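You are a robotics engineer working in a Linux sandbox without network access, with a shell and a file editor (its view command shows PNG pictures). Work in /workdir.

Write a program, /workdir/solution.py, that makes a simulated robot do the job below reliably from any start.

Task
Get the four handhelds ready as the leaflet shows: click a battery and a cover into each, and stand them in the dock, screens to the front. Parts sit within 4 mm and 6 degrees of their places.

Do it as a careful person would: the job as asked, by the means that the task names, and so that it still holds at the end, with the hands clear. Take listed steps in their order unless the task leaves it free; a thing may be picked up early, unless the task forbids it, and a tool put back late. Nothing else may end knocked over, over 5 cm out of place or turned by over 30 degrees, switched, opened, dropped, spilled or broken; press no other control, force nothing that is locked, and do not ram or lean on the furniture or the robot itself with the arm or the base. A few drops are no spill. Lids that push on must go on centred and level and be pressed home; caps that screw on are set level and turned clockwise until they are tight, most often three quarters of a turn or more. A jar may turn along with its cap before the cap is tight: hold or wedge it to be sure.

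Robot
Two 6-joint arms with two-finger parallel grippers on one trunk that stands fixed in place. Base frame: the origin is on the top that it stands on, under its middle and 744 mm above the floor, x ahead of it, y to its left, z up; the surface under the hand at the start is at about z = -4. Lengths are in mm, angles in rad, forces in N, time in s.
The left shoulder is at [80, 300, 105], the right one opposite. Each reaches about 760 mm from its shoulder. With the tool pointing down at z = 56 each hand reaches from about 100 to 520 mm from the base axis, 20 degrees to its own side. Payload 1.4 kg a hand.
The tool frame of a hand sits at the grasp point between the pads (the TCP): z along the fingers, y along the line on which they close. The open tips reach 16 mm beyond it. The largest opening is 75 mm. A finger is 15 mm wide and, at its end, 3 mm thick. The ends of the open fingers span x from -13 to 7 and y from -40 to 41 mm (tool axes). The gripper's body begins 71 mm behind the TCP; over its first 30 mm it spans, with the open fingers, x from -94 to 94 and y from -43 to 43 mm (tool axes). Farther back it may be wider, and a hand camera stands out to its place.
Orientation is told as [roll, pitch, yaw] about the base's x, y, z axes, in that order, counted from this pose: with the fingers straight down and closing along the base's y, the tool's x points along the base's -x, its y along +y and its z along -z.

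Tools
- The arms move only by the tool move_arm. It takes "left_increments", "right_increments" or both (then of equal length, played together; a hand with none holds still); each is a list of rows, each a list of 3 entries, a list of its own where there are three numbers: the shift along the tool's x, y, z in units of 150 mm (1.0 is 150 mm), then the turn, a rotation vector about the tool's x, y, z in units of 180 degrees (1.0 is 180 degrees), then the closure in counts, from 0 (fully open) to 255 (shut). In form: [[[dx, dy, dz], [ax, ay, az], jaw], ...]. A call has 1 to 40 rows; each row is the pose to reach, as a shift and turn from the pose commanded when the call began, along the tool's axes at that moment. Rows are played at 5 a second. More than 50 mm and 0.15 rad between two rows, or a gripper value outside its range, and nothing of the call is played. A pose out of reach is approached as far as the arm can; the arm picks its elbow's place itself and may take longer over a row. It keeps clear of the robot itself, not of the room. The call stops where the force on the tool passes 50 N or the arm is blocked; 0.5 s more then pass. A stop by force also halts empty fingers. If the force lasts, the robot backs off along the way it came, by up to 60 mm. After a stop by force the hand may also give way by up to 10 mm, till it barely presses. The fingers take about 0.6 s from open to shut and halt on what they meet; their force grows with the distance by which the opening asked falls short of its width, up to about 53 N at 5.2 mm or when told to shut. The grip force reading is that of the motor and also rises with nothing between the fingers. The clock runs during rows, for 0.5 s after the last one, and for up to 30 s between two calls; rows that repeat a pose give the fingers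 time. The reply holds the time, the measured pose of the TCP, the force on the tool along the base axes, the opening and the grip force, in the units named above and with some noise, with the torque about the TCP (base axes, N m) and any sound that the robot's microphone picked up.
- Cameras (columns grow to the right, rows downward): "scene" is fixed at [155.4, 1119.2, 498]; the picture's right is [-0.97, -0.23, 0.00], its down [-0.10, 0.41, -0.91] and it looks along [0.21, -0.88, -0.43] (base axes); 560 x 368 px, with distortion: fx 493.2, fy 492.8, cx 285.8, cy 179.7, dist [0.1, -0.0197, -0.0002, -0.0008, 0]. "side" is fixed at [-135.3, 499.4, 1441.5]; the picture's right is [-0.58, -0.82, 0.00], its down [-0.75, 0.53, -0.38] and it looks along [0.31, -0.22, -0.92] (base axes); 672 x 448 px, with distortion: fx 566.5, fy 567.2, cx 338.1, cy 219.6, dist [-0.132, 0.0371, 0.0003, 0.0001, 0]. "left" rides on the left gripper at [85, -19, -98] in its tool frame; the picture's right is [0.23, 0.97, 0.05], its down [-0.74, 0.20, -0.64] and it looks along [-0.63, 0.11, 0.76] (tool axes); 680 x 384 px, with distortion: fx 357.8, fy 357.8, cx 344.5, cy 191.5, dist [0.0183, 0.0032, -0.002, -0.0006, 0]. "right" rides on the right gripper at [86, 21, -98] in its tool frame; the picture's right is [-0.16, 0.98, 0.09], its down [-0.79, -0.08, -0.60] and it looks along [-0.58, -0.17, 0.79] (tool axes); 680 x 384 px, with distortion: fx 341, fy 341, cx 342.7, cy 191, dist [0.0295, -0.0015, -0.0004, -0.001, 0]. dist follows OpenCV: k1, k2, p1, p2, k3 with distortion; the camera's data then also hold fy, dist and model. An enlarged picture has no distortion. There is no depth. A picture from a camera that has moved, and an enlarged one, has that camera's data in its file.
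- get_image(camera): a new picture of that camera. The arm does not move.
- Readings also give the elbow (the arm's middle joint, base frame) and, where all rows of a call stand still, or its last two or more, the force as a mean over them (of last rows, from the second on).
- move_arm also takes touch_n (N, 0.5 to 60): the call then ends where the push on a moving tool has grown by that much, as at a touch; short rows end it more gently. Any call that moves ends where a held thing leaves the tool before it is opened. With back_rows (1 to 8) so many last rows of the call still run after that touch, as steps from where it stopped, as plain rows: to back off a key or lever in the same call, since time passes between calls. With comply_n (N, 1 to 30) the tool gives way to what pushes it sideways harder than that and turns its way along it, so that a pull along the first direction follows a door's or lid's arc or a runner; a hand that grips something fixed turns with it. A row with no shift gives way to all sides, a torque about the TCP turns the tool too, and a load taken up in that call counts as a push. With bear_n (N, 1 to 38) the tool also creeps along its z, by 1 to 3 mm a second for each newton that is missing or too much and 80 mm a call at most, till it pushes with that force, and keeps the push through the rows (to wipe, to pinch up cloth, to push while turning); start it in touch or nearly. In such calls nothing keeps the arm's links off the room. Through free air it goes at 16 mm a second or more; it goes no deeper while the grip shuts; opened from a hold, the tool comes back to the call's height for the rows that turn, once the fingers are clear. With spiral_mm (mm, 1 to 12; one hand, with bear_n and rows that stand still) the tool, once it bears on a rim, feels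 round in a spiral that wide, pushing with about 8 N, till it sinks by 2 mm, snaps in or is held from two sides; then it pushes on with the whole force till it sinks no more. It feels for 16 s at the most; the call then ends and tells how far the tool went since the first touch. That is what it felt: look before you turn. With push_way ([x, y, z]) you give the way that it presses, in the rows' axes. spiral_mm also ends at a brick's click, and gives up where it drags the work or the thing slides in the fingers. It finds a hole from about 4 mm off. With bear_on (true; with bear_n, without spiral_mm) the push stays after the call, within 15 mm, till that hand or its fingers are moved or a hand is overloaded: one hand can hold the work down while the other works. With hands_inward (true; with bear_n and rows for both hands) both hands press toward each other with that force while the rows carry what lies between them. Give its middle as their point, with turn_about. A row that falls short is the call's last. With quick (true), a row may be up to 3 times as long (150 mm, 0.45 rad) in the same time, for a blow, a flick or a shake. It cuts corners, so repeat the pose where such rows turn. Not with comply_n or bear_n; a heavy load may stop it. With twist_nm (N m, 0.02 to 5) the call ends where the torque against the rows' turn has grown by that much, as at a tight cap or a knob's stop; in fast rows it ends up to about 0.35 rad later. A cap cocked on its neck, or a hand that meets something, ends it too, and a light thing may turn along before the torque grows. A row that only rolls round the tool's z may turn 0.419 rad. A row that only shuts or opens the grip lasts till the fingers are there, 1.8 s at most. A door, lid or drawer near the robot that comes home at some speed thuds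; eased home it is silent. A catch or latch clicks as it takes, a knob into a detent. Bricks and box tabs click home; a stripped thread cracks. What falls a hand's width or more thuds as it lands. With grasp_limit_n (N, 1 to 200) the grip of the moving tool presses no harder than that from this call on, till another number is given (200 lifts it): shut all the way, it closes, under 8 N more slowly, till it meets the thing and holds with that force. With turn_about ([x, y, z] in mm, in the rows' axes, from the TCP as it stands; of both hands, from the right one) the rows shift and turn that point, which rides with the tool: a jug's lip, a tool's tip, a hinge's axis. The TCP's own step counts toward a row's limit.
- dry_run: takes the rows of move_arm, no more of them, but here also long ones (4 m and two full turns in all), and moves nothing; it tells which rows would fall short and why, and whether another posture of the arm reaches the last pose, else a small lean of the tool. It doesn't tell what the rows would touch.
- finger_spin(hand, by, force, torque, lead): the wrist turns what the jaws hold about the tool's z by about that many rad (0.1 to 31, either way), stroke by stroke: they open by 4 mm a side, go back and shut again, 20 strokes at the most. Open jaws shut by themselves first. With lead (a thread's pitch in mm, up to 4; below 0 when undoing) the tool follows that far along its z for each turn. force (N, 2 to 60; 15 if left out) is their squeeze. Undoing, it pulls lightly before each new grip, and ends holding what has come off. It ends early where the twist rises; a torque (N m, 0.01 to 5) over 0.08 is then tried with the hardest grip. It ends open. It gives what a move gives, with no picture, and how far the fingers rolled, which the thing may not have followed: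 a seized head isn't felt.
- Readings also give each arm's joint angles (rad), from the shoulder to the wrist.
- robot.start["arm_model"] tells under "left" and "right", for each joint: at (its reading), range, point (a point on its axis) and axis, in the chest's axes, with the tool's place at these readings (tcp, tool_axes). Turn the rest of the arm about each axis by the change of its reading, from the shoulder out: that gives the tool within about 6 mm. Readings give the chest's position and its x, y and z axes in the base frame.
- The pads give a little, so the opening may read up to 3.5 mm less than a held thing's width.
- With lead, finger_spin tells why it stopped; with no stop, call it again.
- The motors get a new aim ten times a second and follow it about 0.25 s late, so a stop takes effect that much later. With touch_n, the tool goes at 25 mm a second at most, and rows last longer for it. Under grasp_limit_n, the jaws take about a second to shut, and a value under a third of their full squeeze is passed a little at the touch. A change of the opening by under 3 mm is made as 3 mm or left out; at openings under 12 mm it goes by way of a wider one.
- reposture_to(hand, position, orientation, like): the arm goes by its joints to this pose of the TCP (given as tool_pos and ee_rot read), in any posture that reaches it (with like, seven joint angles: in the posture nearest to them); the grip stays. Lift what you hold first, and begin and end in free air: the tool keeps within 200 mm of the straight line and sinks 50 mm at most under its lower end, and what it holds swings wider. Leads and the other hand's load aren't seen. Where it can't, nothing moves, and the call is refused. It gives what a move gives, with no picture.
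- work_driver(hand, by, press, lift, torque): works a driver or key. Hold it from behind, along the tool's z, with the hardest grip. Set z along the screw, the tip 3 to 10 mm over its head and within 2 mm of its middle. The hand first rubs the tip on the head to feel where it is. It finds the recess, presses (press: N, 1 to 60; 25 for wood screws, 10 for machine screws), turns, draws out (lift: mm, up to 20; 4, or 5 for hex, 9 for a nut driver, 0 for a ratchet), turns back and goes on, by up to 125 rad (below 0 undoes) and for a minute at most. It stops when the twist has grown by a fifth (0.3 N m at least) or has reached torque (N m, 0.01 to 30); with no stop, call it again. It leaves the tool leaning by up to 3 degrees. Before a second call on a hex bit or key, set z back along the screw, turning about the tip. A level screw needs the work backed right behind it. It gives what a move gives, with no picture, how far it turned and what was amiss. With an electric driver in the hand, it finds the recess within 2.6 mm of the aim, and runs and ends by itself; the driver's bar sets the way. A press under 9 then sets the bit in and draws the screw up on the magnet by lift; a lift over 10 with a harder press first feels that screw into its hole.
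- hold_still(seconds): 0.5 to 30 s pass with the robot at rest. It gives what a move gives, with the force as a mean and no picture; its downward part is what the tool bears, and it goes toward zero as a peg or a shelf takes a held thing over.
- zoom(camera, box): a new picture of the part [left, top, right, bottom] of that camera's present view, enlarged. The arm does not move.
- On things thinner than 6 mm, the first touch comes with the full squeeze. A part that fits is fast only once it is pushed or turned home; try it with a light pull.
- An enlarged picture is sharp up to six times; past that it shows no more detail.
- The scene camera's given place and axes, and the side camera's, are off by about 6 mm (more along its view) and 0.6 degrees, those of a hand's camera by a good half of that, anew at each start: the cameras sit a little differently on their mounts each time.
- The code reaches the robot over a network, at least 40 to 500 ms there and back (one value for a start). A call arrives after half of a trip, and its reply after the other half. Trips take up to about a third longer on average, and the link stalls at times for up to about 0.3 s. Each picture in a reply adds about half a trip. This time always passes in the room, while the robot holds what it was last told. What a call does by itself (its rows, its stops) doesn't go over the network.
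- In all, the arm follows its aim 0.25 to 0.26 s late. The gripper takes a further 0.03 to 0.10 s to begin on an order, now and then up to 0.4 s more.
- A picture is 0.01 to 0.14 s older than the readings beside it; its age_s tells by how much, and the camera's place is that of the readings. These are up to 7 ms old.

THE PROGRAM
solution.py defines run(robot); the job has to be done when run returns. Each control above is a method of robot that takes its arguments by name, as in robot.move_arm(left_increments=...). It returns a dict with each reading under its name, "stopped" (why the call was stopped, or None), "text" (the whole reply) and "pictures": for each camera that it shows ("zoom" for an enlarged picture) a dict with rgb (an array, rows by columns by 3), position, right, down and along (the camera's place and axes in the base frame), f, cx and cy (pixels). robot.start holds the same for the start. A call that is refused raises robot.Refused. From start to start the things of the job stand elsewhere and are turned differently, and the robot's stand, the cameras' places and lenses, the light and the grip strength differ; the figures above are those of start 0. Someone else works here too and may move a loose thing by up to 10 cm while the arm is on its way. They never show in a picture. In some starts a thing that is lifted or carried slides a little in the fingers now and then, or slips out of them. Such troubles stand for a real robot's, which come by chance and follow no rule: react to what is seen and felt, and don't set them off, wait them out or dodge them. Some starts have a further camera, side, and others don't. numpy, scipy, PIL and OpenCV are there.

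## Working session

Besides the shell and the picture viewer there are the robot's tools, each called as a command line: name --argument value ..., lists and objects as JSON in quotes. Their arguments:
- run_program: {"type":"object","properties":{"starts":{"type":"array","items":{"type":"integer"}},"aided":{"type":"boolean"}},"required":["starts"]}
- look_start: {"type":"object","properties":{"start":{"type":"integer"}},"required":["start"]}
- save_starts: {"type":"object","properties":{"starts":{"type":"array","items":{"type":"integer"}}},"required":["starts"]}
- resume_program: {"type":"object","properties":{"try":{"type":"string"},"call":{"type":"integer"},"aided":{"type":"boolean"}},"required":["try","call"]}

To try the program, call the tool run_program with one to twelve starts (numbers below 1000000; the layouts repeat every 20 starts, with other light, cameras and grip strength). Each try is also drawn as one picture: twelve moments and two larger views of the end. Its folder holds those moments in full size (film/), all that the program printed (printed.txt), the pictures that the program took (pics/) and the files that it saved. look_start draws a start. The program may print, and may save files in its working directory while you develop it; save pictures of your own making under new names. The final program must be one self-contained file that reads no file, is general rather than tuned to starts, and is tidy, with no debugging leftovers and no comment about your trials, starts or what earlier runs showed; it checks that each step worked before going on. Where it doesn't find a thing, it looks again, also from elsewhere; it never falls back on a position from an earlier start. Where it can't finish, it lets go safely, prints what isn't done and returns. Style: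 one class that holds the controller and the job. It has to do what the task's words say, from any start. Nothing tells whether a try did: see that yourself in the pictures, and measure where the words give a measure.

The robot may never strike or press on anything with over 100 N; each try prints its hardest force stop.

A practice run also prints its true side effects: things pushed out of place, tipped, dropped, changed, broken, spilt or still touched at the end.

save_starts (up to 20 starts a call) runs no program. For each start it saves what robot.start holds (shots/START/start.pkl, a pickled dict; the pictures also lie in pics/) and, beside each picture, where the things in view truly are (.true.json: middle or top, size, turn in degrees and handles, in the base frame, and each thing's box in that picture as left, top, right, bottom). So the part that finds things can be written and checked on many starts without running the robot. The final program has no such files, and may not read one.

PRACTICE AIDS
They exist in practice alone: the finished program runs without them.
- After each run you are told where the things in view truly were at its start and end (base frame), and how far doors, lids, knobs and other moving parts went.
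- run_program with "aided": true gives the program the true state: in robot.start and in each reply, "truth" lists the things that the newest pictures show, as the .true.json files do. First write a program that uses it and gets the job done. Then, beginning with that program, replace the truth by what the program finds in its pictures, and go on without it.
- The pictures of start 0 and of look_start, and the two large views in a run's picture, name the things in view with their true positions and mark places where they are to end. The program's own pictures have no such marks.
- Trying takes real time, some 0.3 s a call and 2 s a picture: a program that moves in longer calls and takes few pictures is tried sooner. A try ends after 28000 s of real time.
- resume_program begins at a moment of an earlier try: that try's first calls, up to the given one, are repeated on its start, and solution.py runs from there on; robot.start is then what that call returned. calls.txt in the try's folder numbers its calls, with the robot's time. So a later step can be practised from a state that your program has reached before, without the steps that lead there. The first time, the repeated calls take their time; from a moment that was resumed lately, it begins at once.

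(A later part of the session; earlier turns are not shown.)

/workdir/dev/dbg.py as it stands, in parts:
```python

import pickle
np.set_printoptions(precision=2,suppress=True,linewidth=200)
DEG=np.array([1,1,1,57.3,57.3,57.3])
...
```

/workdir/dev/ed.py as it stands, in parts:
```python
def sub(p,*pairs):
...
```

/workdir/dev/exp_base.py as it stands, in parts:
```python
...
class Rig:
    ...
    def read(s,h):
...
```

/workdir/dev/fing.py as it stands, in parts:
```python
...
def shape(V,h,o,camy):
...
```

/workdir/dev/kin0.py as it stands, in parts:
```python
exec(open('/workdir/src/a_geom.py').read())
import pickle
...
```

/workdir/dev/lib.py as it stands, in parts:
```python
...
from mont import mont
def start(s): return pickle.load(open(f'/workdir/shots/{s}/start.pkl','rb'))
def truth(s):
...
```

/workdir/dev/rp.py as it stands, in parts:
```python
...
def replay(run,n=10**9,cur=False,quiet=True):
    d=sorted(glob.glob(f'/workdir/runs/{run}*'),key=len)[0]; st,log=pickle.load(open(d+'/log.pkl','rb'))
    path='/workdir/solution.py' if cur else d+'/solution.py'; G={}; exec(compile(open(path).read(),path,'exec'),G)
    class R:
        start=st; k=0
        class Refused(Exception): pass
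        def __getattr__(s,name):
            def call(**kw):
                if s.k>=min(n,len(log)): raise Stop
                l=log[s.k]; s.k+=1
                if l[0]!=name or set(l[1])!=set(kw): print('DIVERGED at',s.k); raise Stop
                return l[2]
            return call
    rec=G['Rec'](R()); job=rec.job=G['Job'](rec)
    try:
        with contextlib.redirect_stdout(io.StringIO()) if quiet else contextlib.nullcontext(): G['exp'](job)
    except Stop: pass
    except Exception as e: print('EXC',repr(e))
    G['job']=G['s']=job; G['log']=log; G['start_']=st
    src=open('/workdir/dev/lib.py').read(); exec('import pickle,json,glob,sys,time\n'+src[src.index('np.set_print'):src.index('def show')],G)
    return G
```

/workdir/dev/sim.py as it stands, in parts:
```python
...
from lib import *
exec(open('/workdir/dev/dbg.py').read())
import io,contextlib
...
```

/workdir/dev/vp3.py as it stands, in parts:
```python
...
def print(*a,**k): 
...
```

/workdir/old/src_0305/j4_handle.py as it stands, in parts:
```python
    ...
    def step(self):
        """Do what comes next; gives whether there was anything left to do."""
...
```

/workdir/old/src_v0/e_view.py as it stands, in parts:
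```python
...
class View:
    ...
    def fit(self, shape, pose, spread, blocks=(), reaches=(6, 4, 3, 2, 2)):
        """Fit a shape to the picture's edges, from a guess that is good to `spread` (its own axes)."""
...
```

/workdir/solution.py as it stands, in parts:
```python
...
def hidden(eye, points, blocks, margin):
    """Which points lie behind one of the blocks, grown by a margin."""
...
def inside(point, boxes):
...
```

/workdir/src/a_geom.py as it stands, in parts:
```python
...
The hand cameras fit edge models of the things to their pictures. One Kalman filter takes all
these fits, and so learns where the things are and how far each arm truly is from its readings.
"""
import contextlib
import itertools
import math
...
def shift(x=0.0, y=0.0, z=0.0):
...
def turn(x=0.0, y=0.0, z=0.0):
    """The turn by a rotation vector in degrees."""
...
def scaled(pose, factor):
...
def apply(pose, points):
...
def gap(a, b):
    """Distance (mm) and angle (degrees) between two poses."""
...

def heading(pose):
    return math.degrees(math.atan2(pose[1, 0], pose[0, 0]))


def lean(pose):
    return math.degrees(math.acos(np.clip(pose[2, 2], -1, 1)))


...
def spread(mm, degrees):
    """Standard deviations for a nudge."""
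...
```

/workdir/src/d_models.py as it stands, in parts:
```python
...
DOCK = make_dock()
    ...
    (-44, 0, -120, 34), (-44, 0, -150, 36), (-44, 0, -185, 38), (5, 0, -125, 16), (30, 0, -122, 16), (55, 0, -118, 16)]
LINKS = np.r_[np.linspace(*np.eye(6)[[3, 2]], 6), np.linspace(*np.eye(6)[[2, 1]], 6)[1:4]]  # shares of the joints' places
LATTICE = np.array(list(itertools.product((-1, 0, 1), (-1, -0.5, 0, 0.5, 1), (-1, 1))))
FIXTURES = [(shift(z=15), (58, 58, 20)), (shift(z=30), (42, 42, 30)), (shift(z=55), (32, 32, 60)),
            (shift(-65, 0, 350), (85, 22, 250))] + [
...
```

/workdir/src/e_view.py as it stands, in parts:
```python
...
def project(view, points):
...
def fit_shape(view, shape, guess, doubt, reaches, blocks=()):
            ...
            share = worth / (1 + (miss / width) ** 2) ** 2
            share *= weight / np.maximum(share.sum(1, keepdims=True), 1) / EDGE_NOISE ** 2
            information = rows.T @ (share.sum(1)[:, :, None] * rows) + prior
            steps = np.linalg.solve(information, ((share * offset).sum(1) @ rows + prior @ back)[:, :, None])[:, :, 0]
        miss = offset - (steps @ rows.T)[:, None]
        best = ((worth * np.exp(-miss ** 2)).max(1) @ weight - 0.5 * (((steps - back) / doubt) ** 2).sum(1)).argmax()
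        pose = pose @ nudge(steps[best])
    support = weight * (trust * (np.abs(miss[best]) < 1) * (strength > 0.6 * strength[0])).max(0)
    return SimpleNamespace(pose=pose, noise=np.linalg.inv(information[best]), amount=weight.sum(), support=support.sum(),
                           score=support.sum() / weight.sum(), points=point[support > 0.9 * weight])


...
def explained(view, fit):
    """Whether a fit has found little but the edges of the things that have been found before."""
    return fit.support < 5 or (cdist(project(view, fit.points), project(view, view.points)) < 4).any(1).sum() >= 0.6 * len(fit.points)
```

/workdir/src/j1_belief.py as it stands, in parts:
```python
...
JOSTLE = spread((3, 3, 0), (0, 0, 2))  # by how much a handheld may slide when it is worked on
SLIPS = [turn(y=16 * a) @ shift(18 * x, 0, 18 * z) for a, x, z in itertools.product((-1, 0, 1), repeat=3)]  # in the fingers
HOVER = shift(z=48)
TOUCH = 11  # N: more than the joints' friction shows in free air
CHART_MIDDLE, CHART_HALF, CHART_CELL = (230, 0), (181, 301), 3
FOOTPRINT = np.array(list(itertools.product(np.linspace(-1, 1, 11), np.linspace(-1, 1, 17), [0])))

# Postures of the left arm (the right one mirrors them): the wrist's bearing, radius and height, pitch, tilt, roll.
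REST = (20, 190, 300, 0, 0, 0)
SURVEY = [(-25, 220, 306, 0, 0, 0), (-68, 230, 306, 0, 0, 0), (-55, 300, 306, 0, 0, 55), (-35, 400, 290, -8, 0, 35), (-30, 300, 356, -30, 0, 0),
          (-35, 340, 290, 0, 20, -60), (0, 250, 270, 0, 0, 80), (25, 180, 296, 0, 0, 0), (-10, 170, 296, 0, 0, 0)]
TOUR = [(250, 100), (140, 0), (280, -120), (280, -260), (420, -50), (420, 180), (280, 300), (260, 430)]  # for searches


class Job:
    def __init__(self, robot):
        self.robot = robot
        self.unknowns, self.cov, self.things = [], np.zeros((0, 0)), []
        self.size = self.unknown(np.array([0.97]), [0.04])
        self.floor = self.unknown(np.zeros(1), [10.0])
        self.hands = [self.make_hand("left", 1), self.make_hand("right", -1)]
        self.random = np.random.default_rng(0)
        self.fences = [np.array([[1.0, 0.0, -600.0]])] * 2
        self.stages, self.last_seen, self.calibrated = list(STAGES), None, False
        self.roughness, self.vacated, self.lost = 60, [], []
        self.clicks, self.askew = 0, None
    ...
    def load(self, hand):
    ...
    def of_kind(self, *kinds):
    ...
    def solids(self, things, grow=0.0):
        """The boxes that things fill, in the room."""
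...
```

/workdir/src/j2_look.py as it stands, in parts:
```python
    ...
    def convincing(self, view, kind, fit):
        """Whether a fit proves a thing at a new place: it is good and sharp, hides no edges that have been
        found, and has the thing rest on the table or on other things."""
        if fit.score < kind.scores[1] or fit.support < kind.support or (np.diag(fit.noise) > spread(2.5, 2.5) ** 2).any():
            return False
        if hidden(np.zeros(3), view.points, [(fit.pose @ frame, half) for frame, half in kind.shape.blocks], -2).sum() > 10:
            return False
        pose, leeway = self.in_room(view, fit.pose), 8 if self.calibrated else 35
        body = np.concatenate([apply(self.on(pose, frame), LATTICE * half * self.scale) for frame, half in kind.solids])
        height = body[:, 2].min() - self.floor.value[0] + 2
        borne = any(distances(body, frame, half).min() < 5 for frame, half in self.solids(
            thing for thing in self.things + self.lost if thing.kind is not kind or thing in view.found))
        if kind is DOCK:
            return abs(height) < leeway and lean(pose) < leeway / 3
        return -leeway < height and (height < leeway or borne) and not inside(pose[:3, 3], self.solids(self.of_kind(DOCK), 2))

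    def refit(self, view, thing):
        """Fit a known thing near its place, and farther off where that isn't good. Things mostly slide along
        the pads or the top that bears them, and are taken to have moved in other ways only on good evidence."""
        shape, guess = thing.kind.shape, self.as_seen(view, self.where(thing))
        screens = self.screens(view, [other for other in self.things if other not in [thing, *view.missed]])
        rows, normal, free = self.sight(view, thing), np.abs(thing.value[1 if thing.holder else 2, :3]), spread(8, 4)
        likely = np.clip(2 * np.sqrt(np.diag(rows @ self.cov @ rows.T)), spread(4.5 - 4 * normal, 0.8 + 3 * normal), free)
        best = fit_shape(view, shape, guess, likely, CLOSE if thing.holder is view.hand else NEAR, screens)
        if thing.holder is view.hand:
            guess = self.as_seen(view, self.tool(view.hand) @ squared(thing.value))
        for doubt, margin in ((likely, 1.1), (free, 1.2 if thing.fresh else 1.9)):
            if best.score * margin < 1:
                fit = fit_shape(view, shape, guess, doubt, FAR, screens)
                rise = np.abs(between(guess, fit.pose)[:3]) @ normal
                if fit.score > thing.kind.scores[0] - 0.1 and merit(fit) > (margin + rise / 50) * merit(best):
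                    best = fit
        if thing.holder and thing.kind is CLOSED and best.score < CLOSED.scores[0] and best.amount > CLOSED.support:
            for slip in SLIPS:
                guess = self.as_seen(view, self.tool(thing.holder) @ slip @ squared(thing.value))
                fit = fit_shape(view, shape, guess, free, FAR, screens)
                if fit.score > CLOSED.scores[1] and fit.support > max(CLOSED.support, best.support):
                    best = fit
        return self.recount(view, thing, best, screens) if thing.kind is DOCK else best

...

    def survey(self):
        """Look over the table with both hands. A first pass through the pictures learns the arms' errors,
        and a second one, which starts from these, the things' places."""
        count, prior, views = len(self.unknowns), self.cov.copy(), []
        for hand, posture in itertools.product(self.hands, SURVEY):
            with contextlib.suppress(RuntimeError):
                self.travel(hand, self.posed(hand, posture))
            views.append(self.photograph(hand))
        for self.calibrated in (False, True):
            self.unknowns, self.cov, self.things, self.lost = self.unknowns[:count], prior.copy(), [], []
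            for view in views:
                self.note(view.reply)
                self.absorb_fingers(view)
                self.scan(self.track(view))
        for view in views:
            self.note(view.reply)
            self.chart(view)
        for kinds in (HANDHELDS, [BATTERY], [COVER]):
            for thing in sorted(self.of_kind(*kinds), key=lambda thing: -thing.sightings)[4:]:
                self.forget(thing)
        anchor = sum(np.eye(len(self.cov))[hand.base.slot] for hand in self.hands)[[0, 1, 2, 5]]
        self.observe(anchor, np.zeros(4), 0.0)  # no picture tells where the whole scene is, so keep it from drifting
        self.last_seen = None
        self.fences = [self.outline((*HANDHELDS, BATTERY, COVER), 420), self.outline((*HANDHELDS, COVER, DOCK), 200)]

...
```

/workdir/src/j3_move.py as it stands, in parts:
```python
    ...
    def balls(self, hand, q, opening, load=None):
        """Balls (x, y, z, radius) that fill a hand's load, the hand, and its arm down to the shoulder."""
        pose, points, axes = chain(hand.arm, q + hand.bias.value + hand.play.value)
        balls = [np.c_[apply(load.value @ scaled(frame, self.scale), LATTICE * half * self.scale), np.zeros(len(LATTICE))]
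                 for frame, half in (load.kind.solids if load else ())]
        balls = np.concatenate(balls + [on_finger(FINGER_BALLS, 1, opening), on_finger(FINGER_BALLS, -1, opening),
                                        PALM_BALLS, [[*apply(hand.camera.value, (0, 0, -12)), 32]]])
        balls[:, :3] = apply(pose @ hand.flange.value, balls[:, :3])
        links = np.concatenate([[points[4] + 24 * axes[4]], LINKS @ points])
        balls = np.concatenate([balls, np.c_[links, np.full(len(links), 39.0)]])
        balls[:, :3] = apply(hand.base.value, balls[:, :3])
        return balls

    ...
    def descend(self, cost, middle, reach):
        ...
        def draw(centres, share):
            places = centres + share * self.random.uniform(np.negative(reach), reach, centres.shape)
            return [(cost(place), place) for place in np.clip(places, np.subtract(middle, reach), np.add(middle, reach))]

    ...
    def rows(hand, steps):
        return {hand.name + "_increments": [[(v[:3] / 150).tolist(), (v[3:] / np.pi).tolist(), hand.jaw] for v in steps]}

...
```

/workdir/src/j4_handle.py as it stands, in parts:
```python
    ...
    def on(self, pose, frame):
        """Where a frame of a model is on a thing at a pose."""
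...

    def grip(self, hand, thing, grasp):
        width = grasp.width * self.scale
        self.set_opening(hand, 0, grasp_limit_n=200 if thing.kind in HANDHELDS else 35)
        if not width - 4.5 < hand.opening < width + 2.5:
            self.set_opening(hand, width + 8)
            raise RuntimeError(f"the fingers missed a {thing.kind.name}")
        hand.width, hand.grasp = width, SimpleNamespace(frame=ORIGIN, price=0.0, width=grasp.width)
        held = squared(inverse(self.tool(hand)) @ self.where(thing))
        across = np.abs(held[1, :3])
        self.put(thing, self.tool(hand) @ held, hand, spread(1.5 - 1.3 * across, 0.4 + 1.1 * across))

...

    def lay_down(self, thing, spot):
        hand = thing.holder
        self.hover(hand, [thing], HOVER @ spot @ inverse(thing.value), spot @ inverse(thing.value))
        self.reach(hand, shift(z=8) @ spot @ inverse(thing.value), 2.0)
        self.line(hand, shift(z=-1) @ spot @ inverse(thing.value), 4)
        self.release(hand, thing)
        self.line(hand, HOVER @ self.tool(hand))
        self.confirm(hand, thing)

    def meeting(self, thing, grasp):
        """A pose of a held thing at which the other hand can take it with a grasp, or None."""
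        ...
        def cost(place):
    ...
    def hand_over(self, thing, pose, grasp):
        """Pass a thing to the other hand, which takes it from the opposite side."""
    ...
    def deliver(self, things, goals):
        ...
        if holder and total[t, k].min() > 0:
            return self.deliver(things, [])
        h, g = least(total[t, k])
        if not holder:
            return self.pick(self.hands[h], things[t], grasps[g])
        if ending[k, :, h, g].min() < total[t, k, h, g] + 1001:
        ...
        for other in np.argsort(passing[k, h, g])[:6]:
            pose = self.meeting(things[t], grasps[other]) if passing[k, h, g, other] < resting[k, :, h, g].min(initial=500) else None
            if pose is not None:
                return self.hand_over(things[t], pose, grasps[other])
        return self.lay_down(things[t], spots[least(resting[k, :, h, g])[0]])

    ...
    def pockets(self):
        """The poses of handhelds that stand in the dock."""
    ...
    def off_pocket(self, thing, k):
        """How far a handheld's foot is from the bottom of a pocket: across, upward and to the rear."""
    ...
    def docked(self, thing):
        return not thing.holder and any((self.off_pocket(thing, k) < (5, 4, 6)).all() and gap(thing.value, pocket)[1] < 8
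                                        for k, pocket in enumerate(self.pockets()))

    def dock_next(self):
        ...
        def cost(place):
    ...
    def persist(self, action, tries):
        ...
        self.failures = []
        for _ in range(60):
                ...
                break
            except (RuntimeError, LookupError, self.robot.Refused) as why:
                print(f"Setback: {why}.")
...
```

```bash
cd /workdir/dev; export OMP_NUM_THREADS=1 OPENBLAS_NUM_THREADS=1; cat > p1.py <<'E'
from ed import *
H='''def heading(pose):
    return math.degrees(math.atan2(pose[1, 0], pose[0, 0]))


'''
sub('src/a_geom.py',(H,''),
('''these fits, and so learns where the things are and how far each arm truly is from its readings.
''','''these fits, and so learns where the things are and how far each arm truly is from its readings.
Each move is chosen afresh from that belief. A step that doesn't check out raises RuntimeError,
after which the job is taken up again from whatever state it is in.
'''),
('''def lean(pose):
''','''def lean(pose):
    """Degrees between the z of a pose and the vertical."""
'''))
sub('dev/dbg.py',('import pickle\n','import pickle\n'+H))
sub('dev/lib.py',('def start(s):',H+'def start(s):'))
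sub('src/d_models.py',("LINKS = np.r_[np.linspace(*np.eye(6)[[3, 2]], 6), np.linspace(*np.eye(6)[[2, 1]], 6)[1:4]]  # shares of the joints' places\n",
"# Points along the forearm and the upper arm, as shares of the joints' places.\nLINKS = np.r_[np.linspace(*np.eye(6)[[3, 2]], 6), np.linspace(*np.eye(6)[[2, 1]], 6)[1:4]]\n"),
("FIXTURES = [(shift(z=15)","# The boxes that the robot's trunk and the feet of its arms fill.\nFIXTURES = [(shift(z=15)"))
sub('src/e_view.py',("""    return SimpleNamespace(pose=pose, noise=np.linalg.inv(information[best]), amount=weight.sum(), support=support.sum(),
                           score=support.sum() / weight.sum(), points=point[support > 0.9 * weight])""",
"""    return SimpleNamespace(pose=pose, noise=np.linalg.inv(information[best]), points=point[support > 0.9 * weight],
                           amount=weight.sum(), support=support.sum(), score=support.sum() / weight.sum())"""),
("""    return fit.support < 5 or (cdist(project(view, fit.points), project(view, view.points)) < 4).any(1).sum() >= 0.6 * len(fit.points)""",
"""    if fit.support < 5:
        return True
    known = (cdist(project(view, fit.points), project(view, view.points)) < 4).any(1)
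    return known.sum() >= 0.6 * len(known)"""))
sub('src/j1_belief.py',("SLIPS = [turn(y=16 * a) @ shift(18 * x, 0, 18 * z) for a, x, z in itertools.product((-1, 0, 1), repeat=3)]  # in the fingers\n",""),
("FOOTPRINT = np.array(list(itertools.product(np.linspace(-1, 1, 11), np.linspace(-1, 1, 17), [0])))\n",
"""FOOTPRINT = np.array(list(itertools.product(np.linspace(-1, 1, 11), np.linspace(-1, 1, 17), [0])))
# The ways in which a thing can swing and slide between the pads.
SLIPS = [turn(y=16 * a) @ shift(18 * x, 0, 18 * z) for a, x, z in itertools.product((-1, 0, 1), repeat=3)]
"""),
(""" (-35, 400, 290, -8, 0, 35), (-30, 300, 356, -30, 0, 0),
          (-35, 340, 290, 0, 20, -60), (0, 250, 270, 0, 0, 80), (25, 180, 296, 0, 0, 0), (-10, 170, 296, 0, 0, 0)]""",
""" (-35, 400, 290, -8, 0, 35),
          (-30, 300, 356, -30, 0, 0), (-35, 340, 290, 0, 20, -60), (0, 250, 270, 0, 0, 80), (25, 180, 296, 0, 0, 0),
          (-10, 170, 296, 0, 0, 0)]"""),
("TOUR = [(250, 100)","# Views of these points cover the table.\nTOUR = [(250, 100)"),("]  # for searches","]"),
("class Job:\n",'class Job:\n    """The belief about the arms and the things, the moves of the arms, and the steps of the job."""\n\n'))
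sub('src/j2_look.py',
("""        if fit.score < kind.scores[1] or fit.support < kind.support or (np.diag(fit.noise) > spread(2.5, 2.5) ** 2).any():
            return False
        if hidden(np.zeros(3), view.points, [(fit.pose @ frame, half) for frame, half in kind.shape.blocks], -2).sum() > 10:
            return False
""","""        if fit.score < kind.scores[1] or fit.support < kind.support:
            return False
        behind = hidden(np.zeros(3), view.points, [(fit.pose @ frame, half) for frame, half in kind.shape.blocks], -2)
        if (np.diag(fit.noise) > spread(2.5, 2.5) ** 2).any() or behind.sum() > 10:
            return False
"""),
("""        return -leeway < height and (height < leeway or borne) and not inside(pose[:3, 3], self.solids(self.of_kind(DOCK), 2))""",
"""        sunk = height < -leeway or inside(pose[:3, 3], self.solids(self.of_kind(DOCK), 2))
        return not sunk and (height < leeway or borne)"""),
("""        likely = np.clip(2 * np.sqrt(np.diag(rows @ self.cov @ rows.T)), spread(4.5 - 4 * normal, 0.8 + 3 * normal), free)""",
"""        sliding = spread(4.5 - 4 * normal, 0.8 + 3 * normal)
        likely = np.clip(2 * np.sqrt(np.diag(rows @ self.cov @ rows.T)), sliding, free)"""))
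sub('src/j3_move.py',
("""        balls = [np.c_[apply(load.value @ scaled(frame, self.scale), LATTICE * half * self.scale), np.zeros(len(LATTICE))]""",
"""        balls = [np.c_[apply(self.on(load.value, frame), LATTICE * half * self.scale), np.zeros(len(LATTICE))]"""),
("""            return [(cost(place), place) for place in np.clip(places, np.subtract(middle, reach), np.add(middle, reach))]""",
"""            places = np.clip(places, np.subtract(middle, reach), np.add(middle, reach))
            return [(cost(place), place) for place in places]"""),
("""        return {hand.name + "_increments": [[(v[:3] / 150).tolist(), (v[3:] / np.pi).tolist(), hand.jaw] for v in steps]}""",
"""        rows = [[(step[:3] / 150).tolist(), (step[3:] / np.pi).tolist(), hand.jaw] for step in steps]
        return {hand.name + "_increments": rows}"""))
sub('src/j4_handle.py',
("""            pose = self.meeting(things[t], grasps[other]) if passing[k, h, g, other] < resting[k, :, h, g].min(initial=500) else None
            if pose is not None:
                return self.hand_over(things[t], pose, grasps[other])
""","""            if passing[k, h, g, other] < resting[k, :, h, g].min(initial=500):
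                pose = self.meeting(things[t], grasps[other])
                if pose is not None:
                    return self.hand_over(things[t], pose, grasps[other])
"""),
("""        return not thing.holder and any((self.off_pocket(thing, k) < (5, 4, 6)).all() and gap(thing.value, pocket)[1] < 8
                                        for k, pocket in enumerate(self.pockets()))""",
"""        return not thing.holder and any(
            (self.off_pocket(thing, k) < (5, 4, 6)).all() and gap(thing.value, pocket)[1] < 8
            for k, pocket in enumerate(self.pockets()))"""),
("(RuntimeError, LookupError, self.robot.Refused)","(RuntimeError, ValueError, LookupError, self.robot.Refused)"),
("""    def grip(self, hand, thing, grasp):
""",'''    def grip(self, hand, thing, grasp):
        """Shut the fingers, and check by their opening that they have the thing."""
'''),
("""    def survey(self):""" if 0 else """    def lay_down(self, thing, spot):
""",'''    def lay_down(self, thing, spot):
        """Leave a held thing at a free spot, and see that it lies there."""
'''))
E
python p1.py; cd ..; ./final.sh; awk 'length>120{print FILENAME":"FNR": "length}' src/*.py; python - <<'E'
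import ast,re,collections
s=open('/workdir/solution.py').read(); t=ast.parse(s)
used=collections.Counter([n.id for n in ast.walk(t) if isinstance(n,ast.Name) and isinstance(n.ctx,ast.Load)]+[n.attr for n in ast.walk(t) if isinstance(n,ast.Attribute) and isinstance(n.ctx,ast.Load)])
defs={n.name for n in ast.walk(t) if isinstance(n,ast.FunctionDef)}|{n.id for n in ast.walk(t) if isinstance(n,ast.Name) and isinstance(n.ctx,ast.Store)}|{n.attr for n in ast.walk(t) if isinstance(n,ast.Attribute) and isinstance(n.ctx,ast.Store)}|{a.asname or a.name for n in ast.walk(t) if isinstance(n,(ast.Import,ast.ImportFrom)) for a in n.names}|{a.arg for a in ast.walk(t) if isinstance(a,ast.arg)}
print('unused',[d for d in defs if not used[d]])
import builtins
print('undefined',{n.id for n in ast.walk(t) if isinstance(n,ast.Name)}-defs-set(dir(builtins)))
print(re.findall(r'.*(?:truth|open\(|print\().*',s))
E
cd dev; python sim.py 5 82 2>&1 | tail -3 | cut -c1-150; ls surveys | head -3
```

```text
1751 solution.py
unused ['__init__', '_']
undefined {'Job'}
['                print(f"Setback: {why}.")', '        print(f"Not done: {\'; \'.join(self.undone())}." if self.undone() else "All four handhelds stand in the dock.")']
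5 ok docked 4 calls 251 t 529 cpu 23 relays 0 1 0 blind 0 overs 4 setbacks 0 leaf 999 
82 ok docked 4 calls 274 t 583 cpu 25 relays 1 1 2 blind 0 overs 3 setbacks 0 leaf 999 ls: cannot access 'surveys': No such file or directory
```

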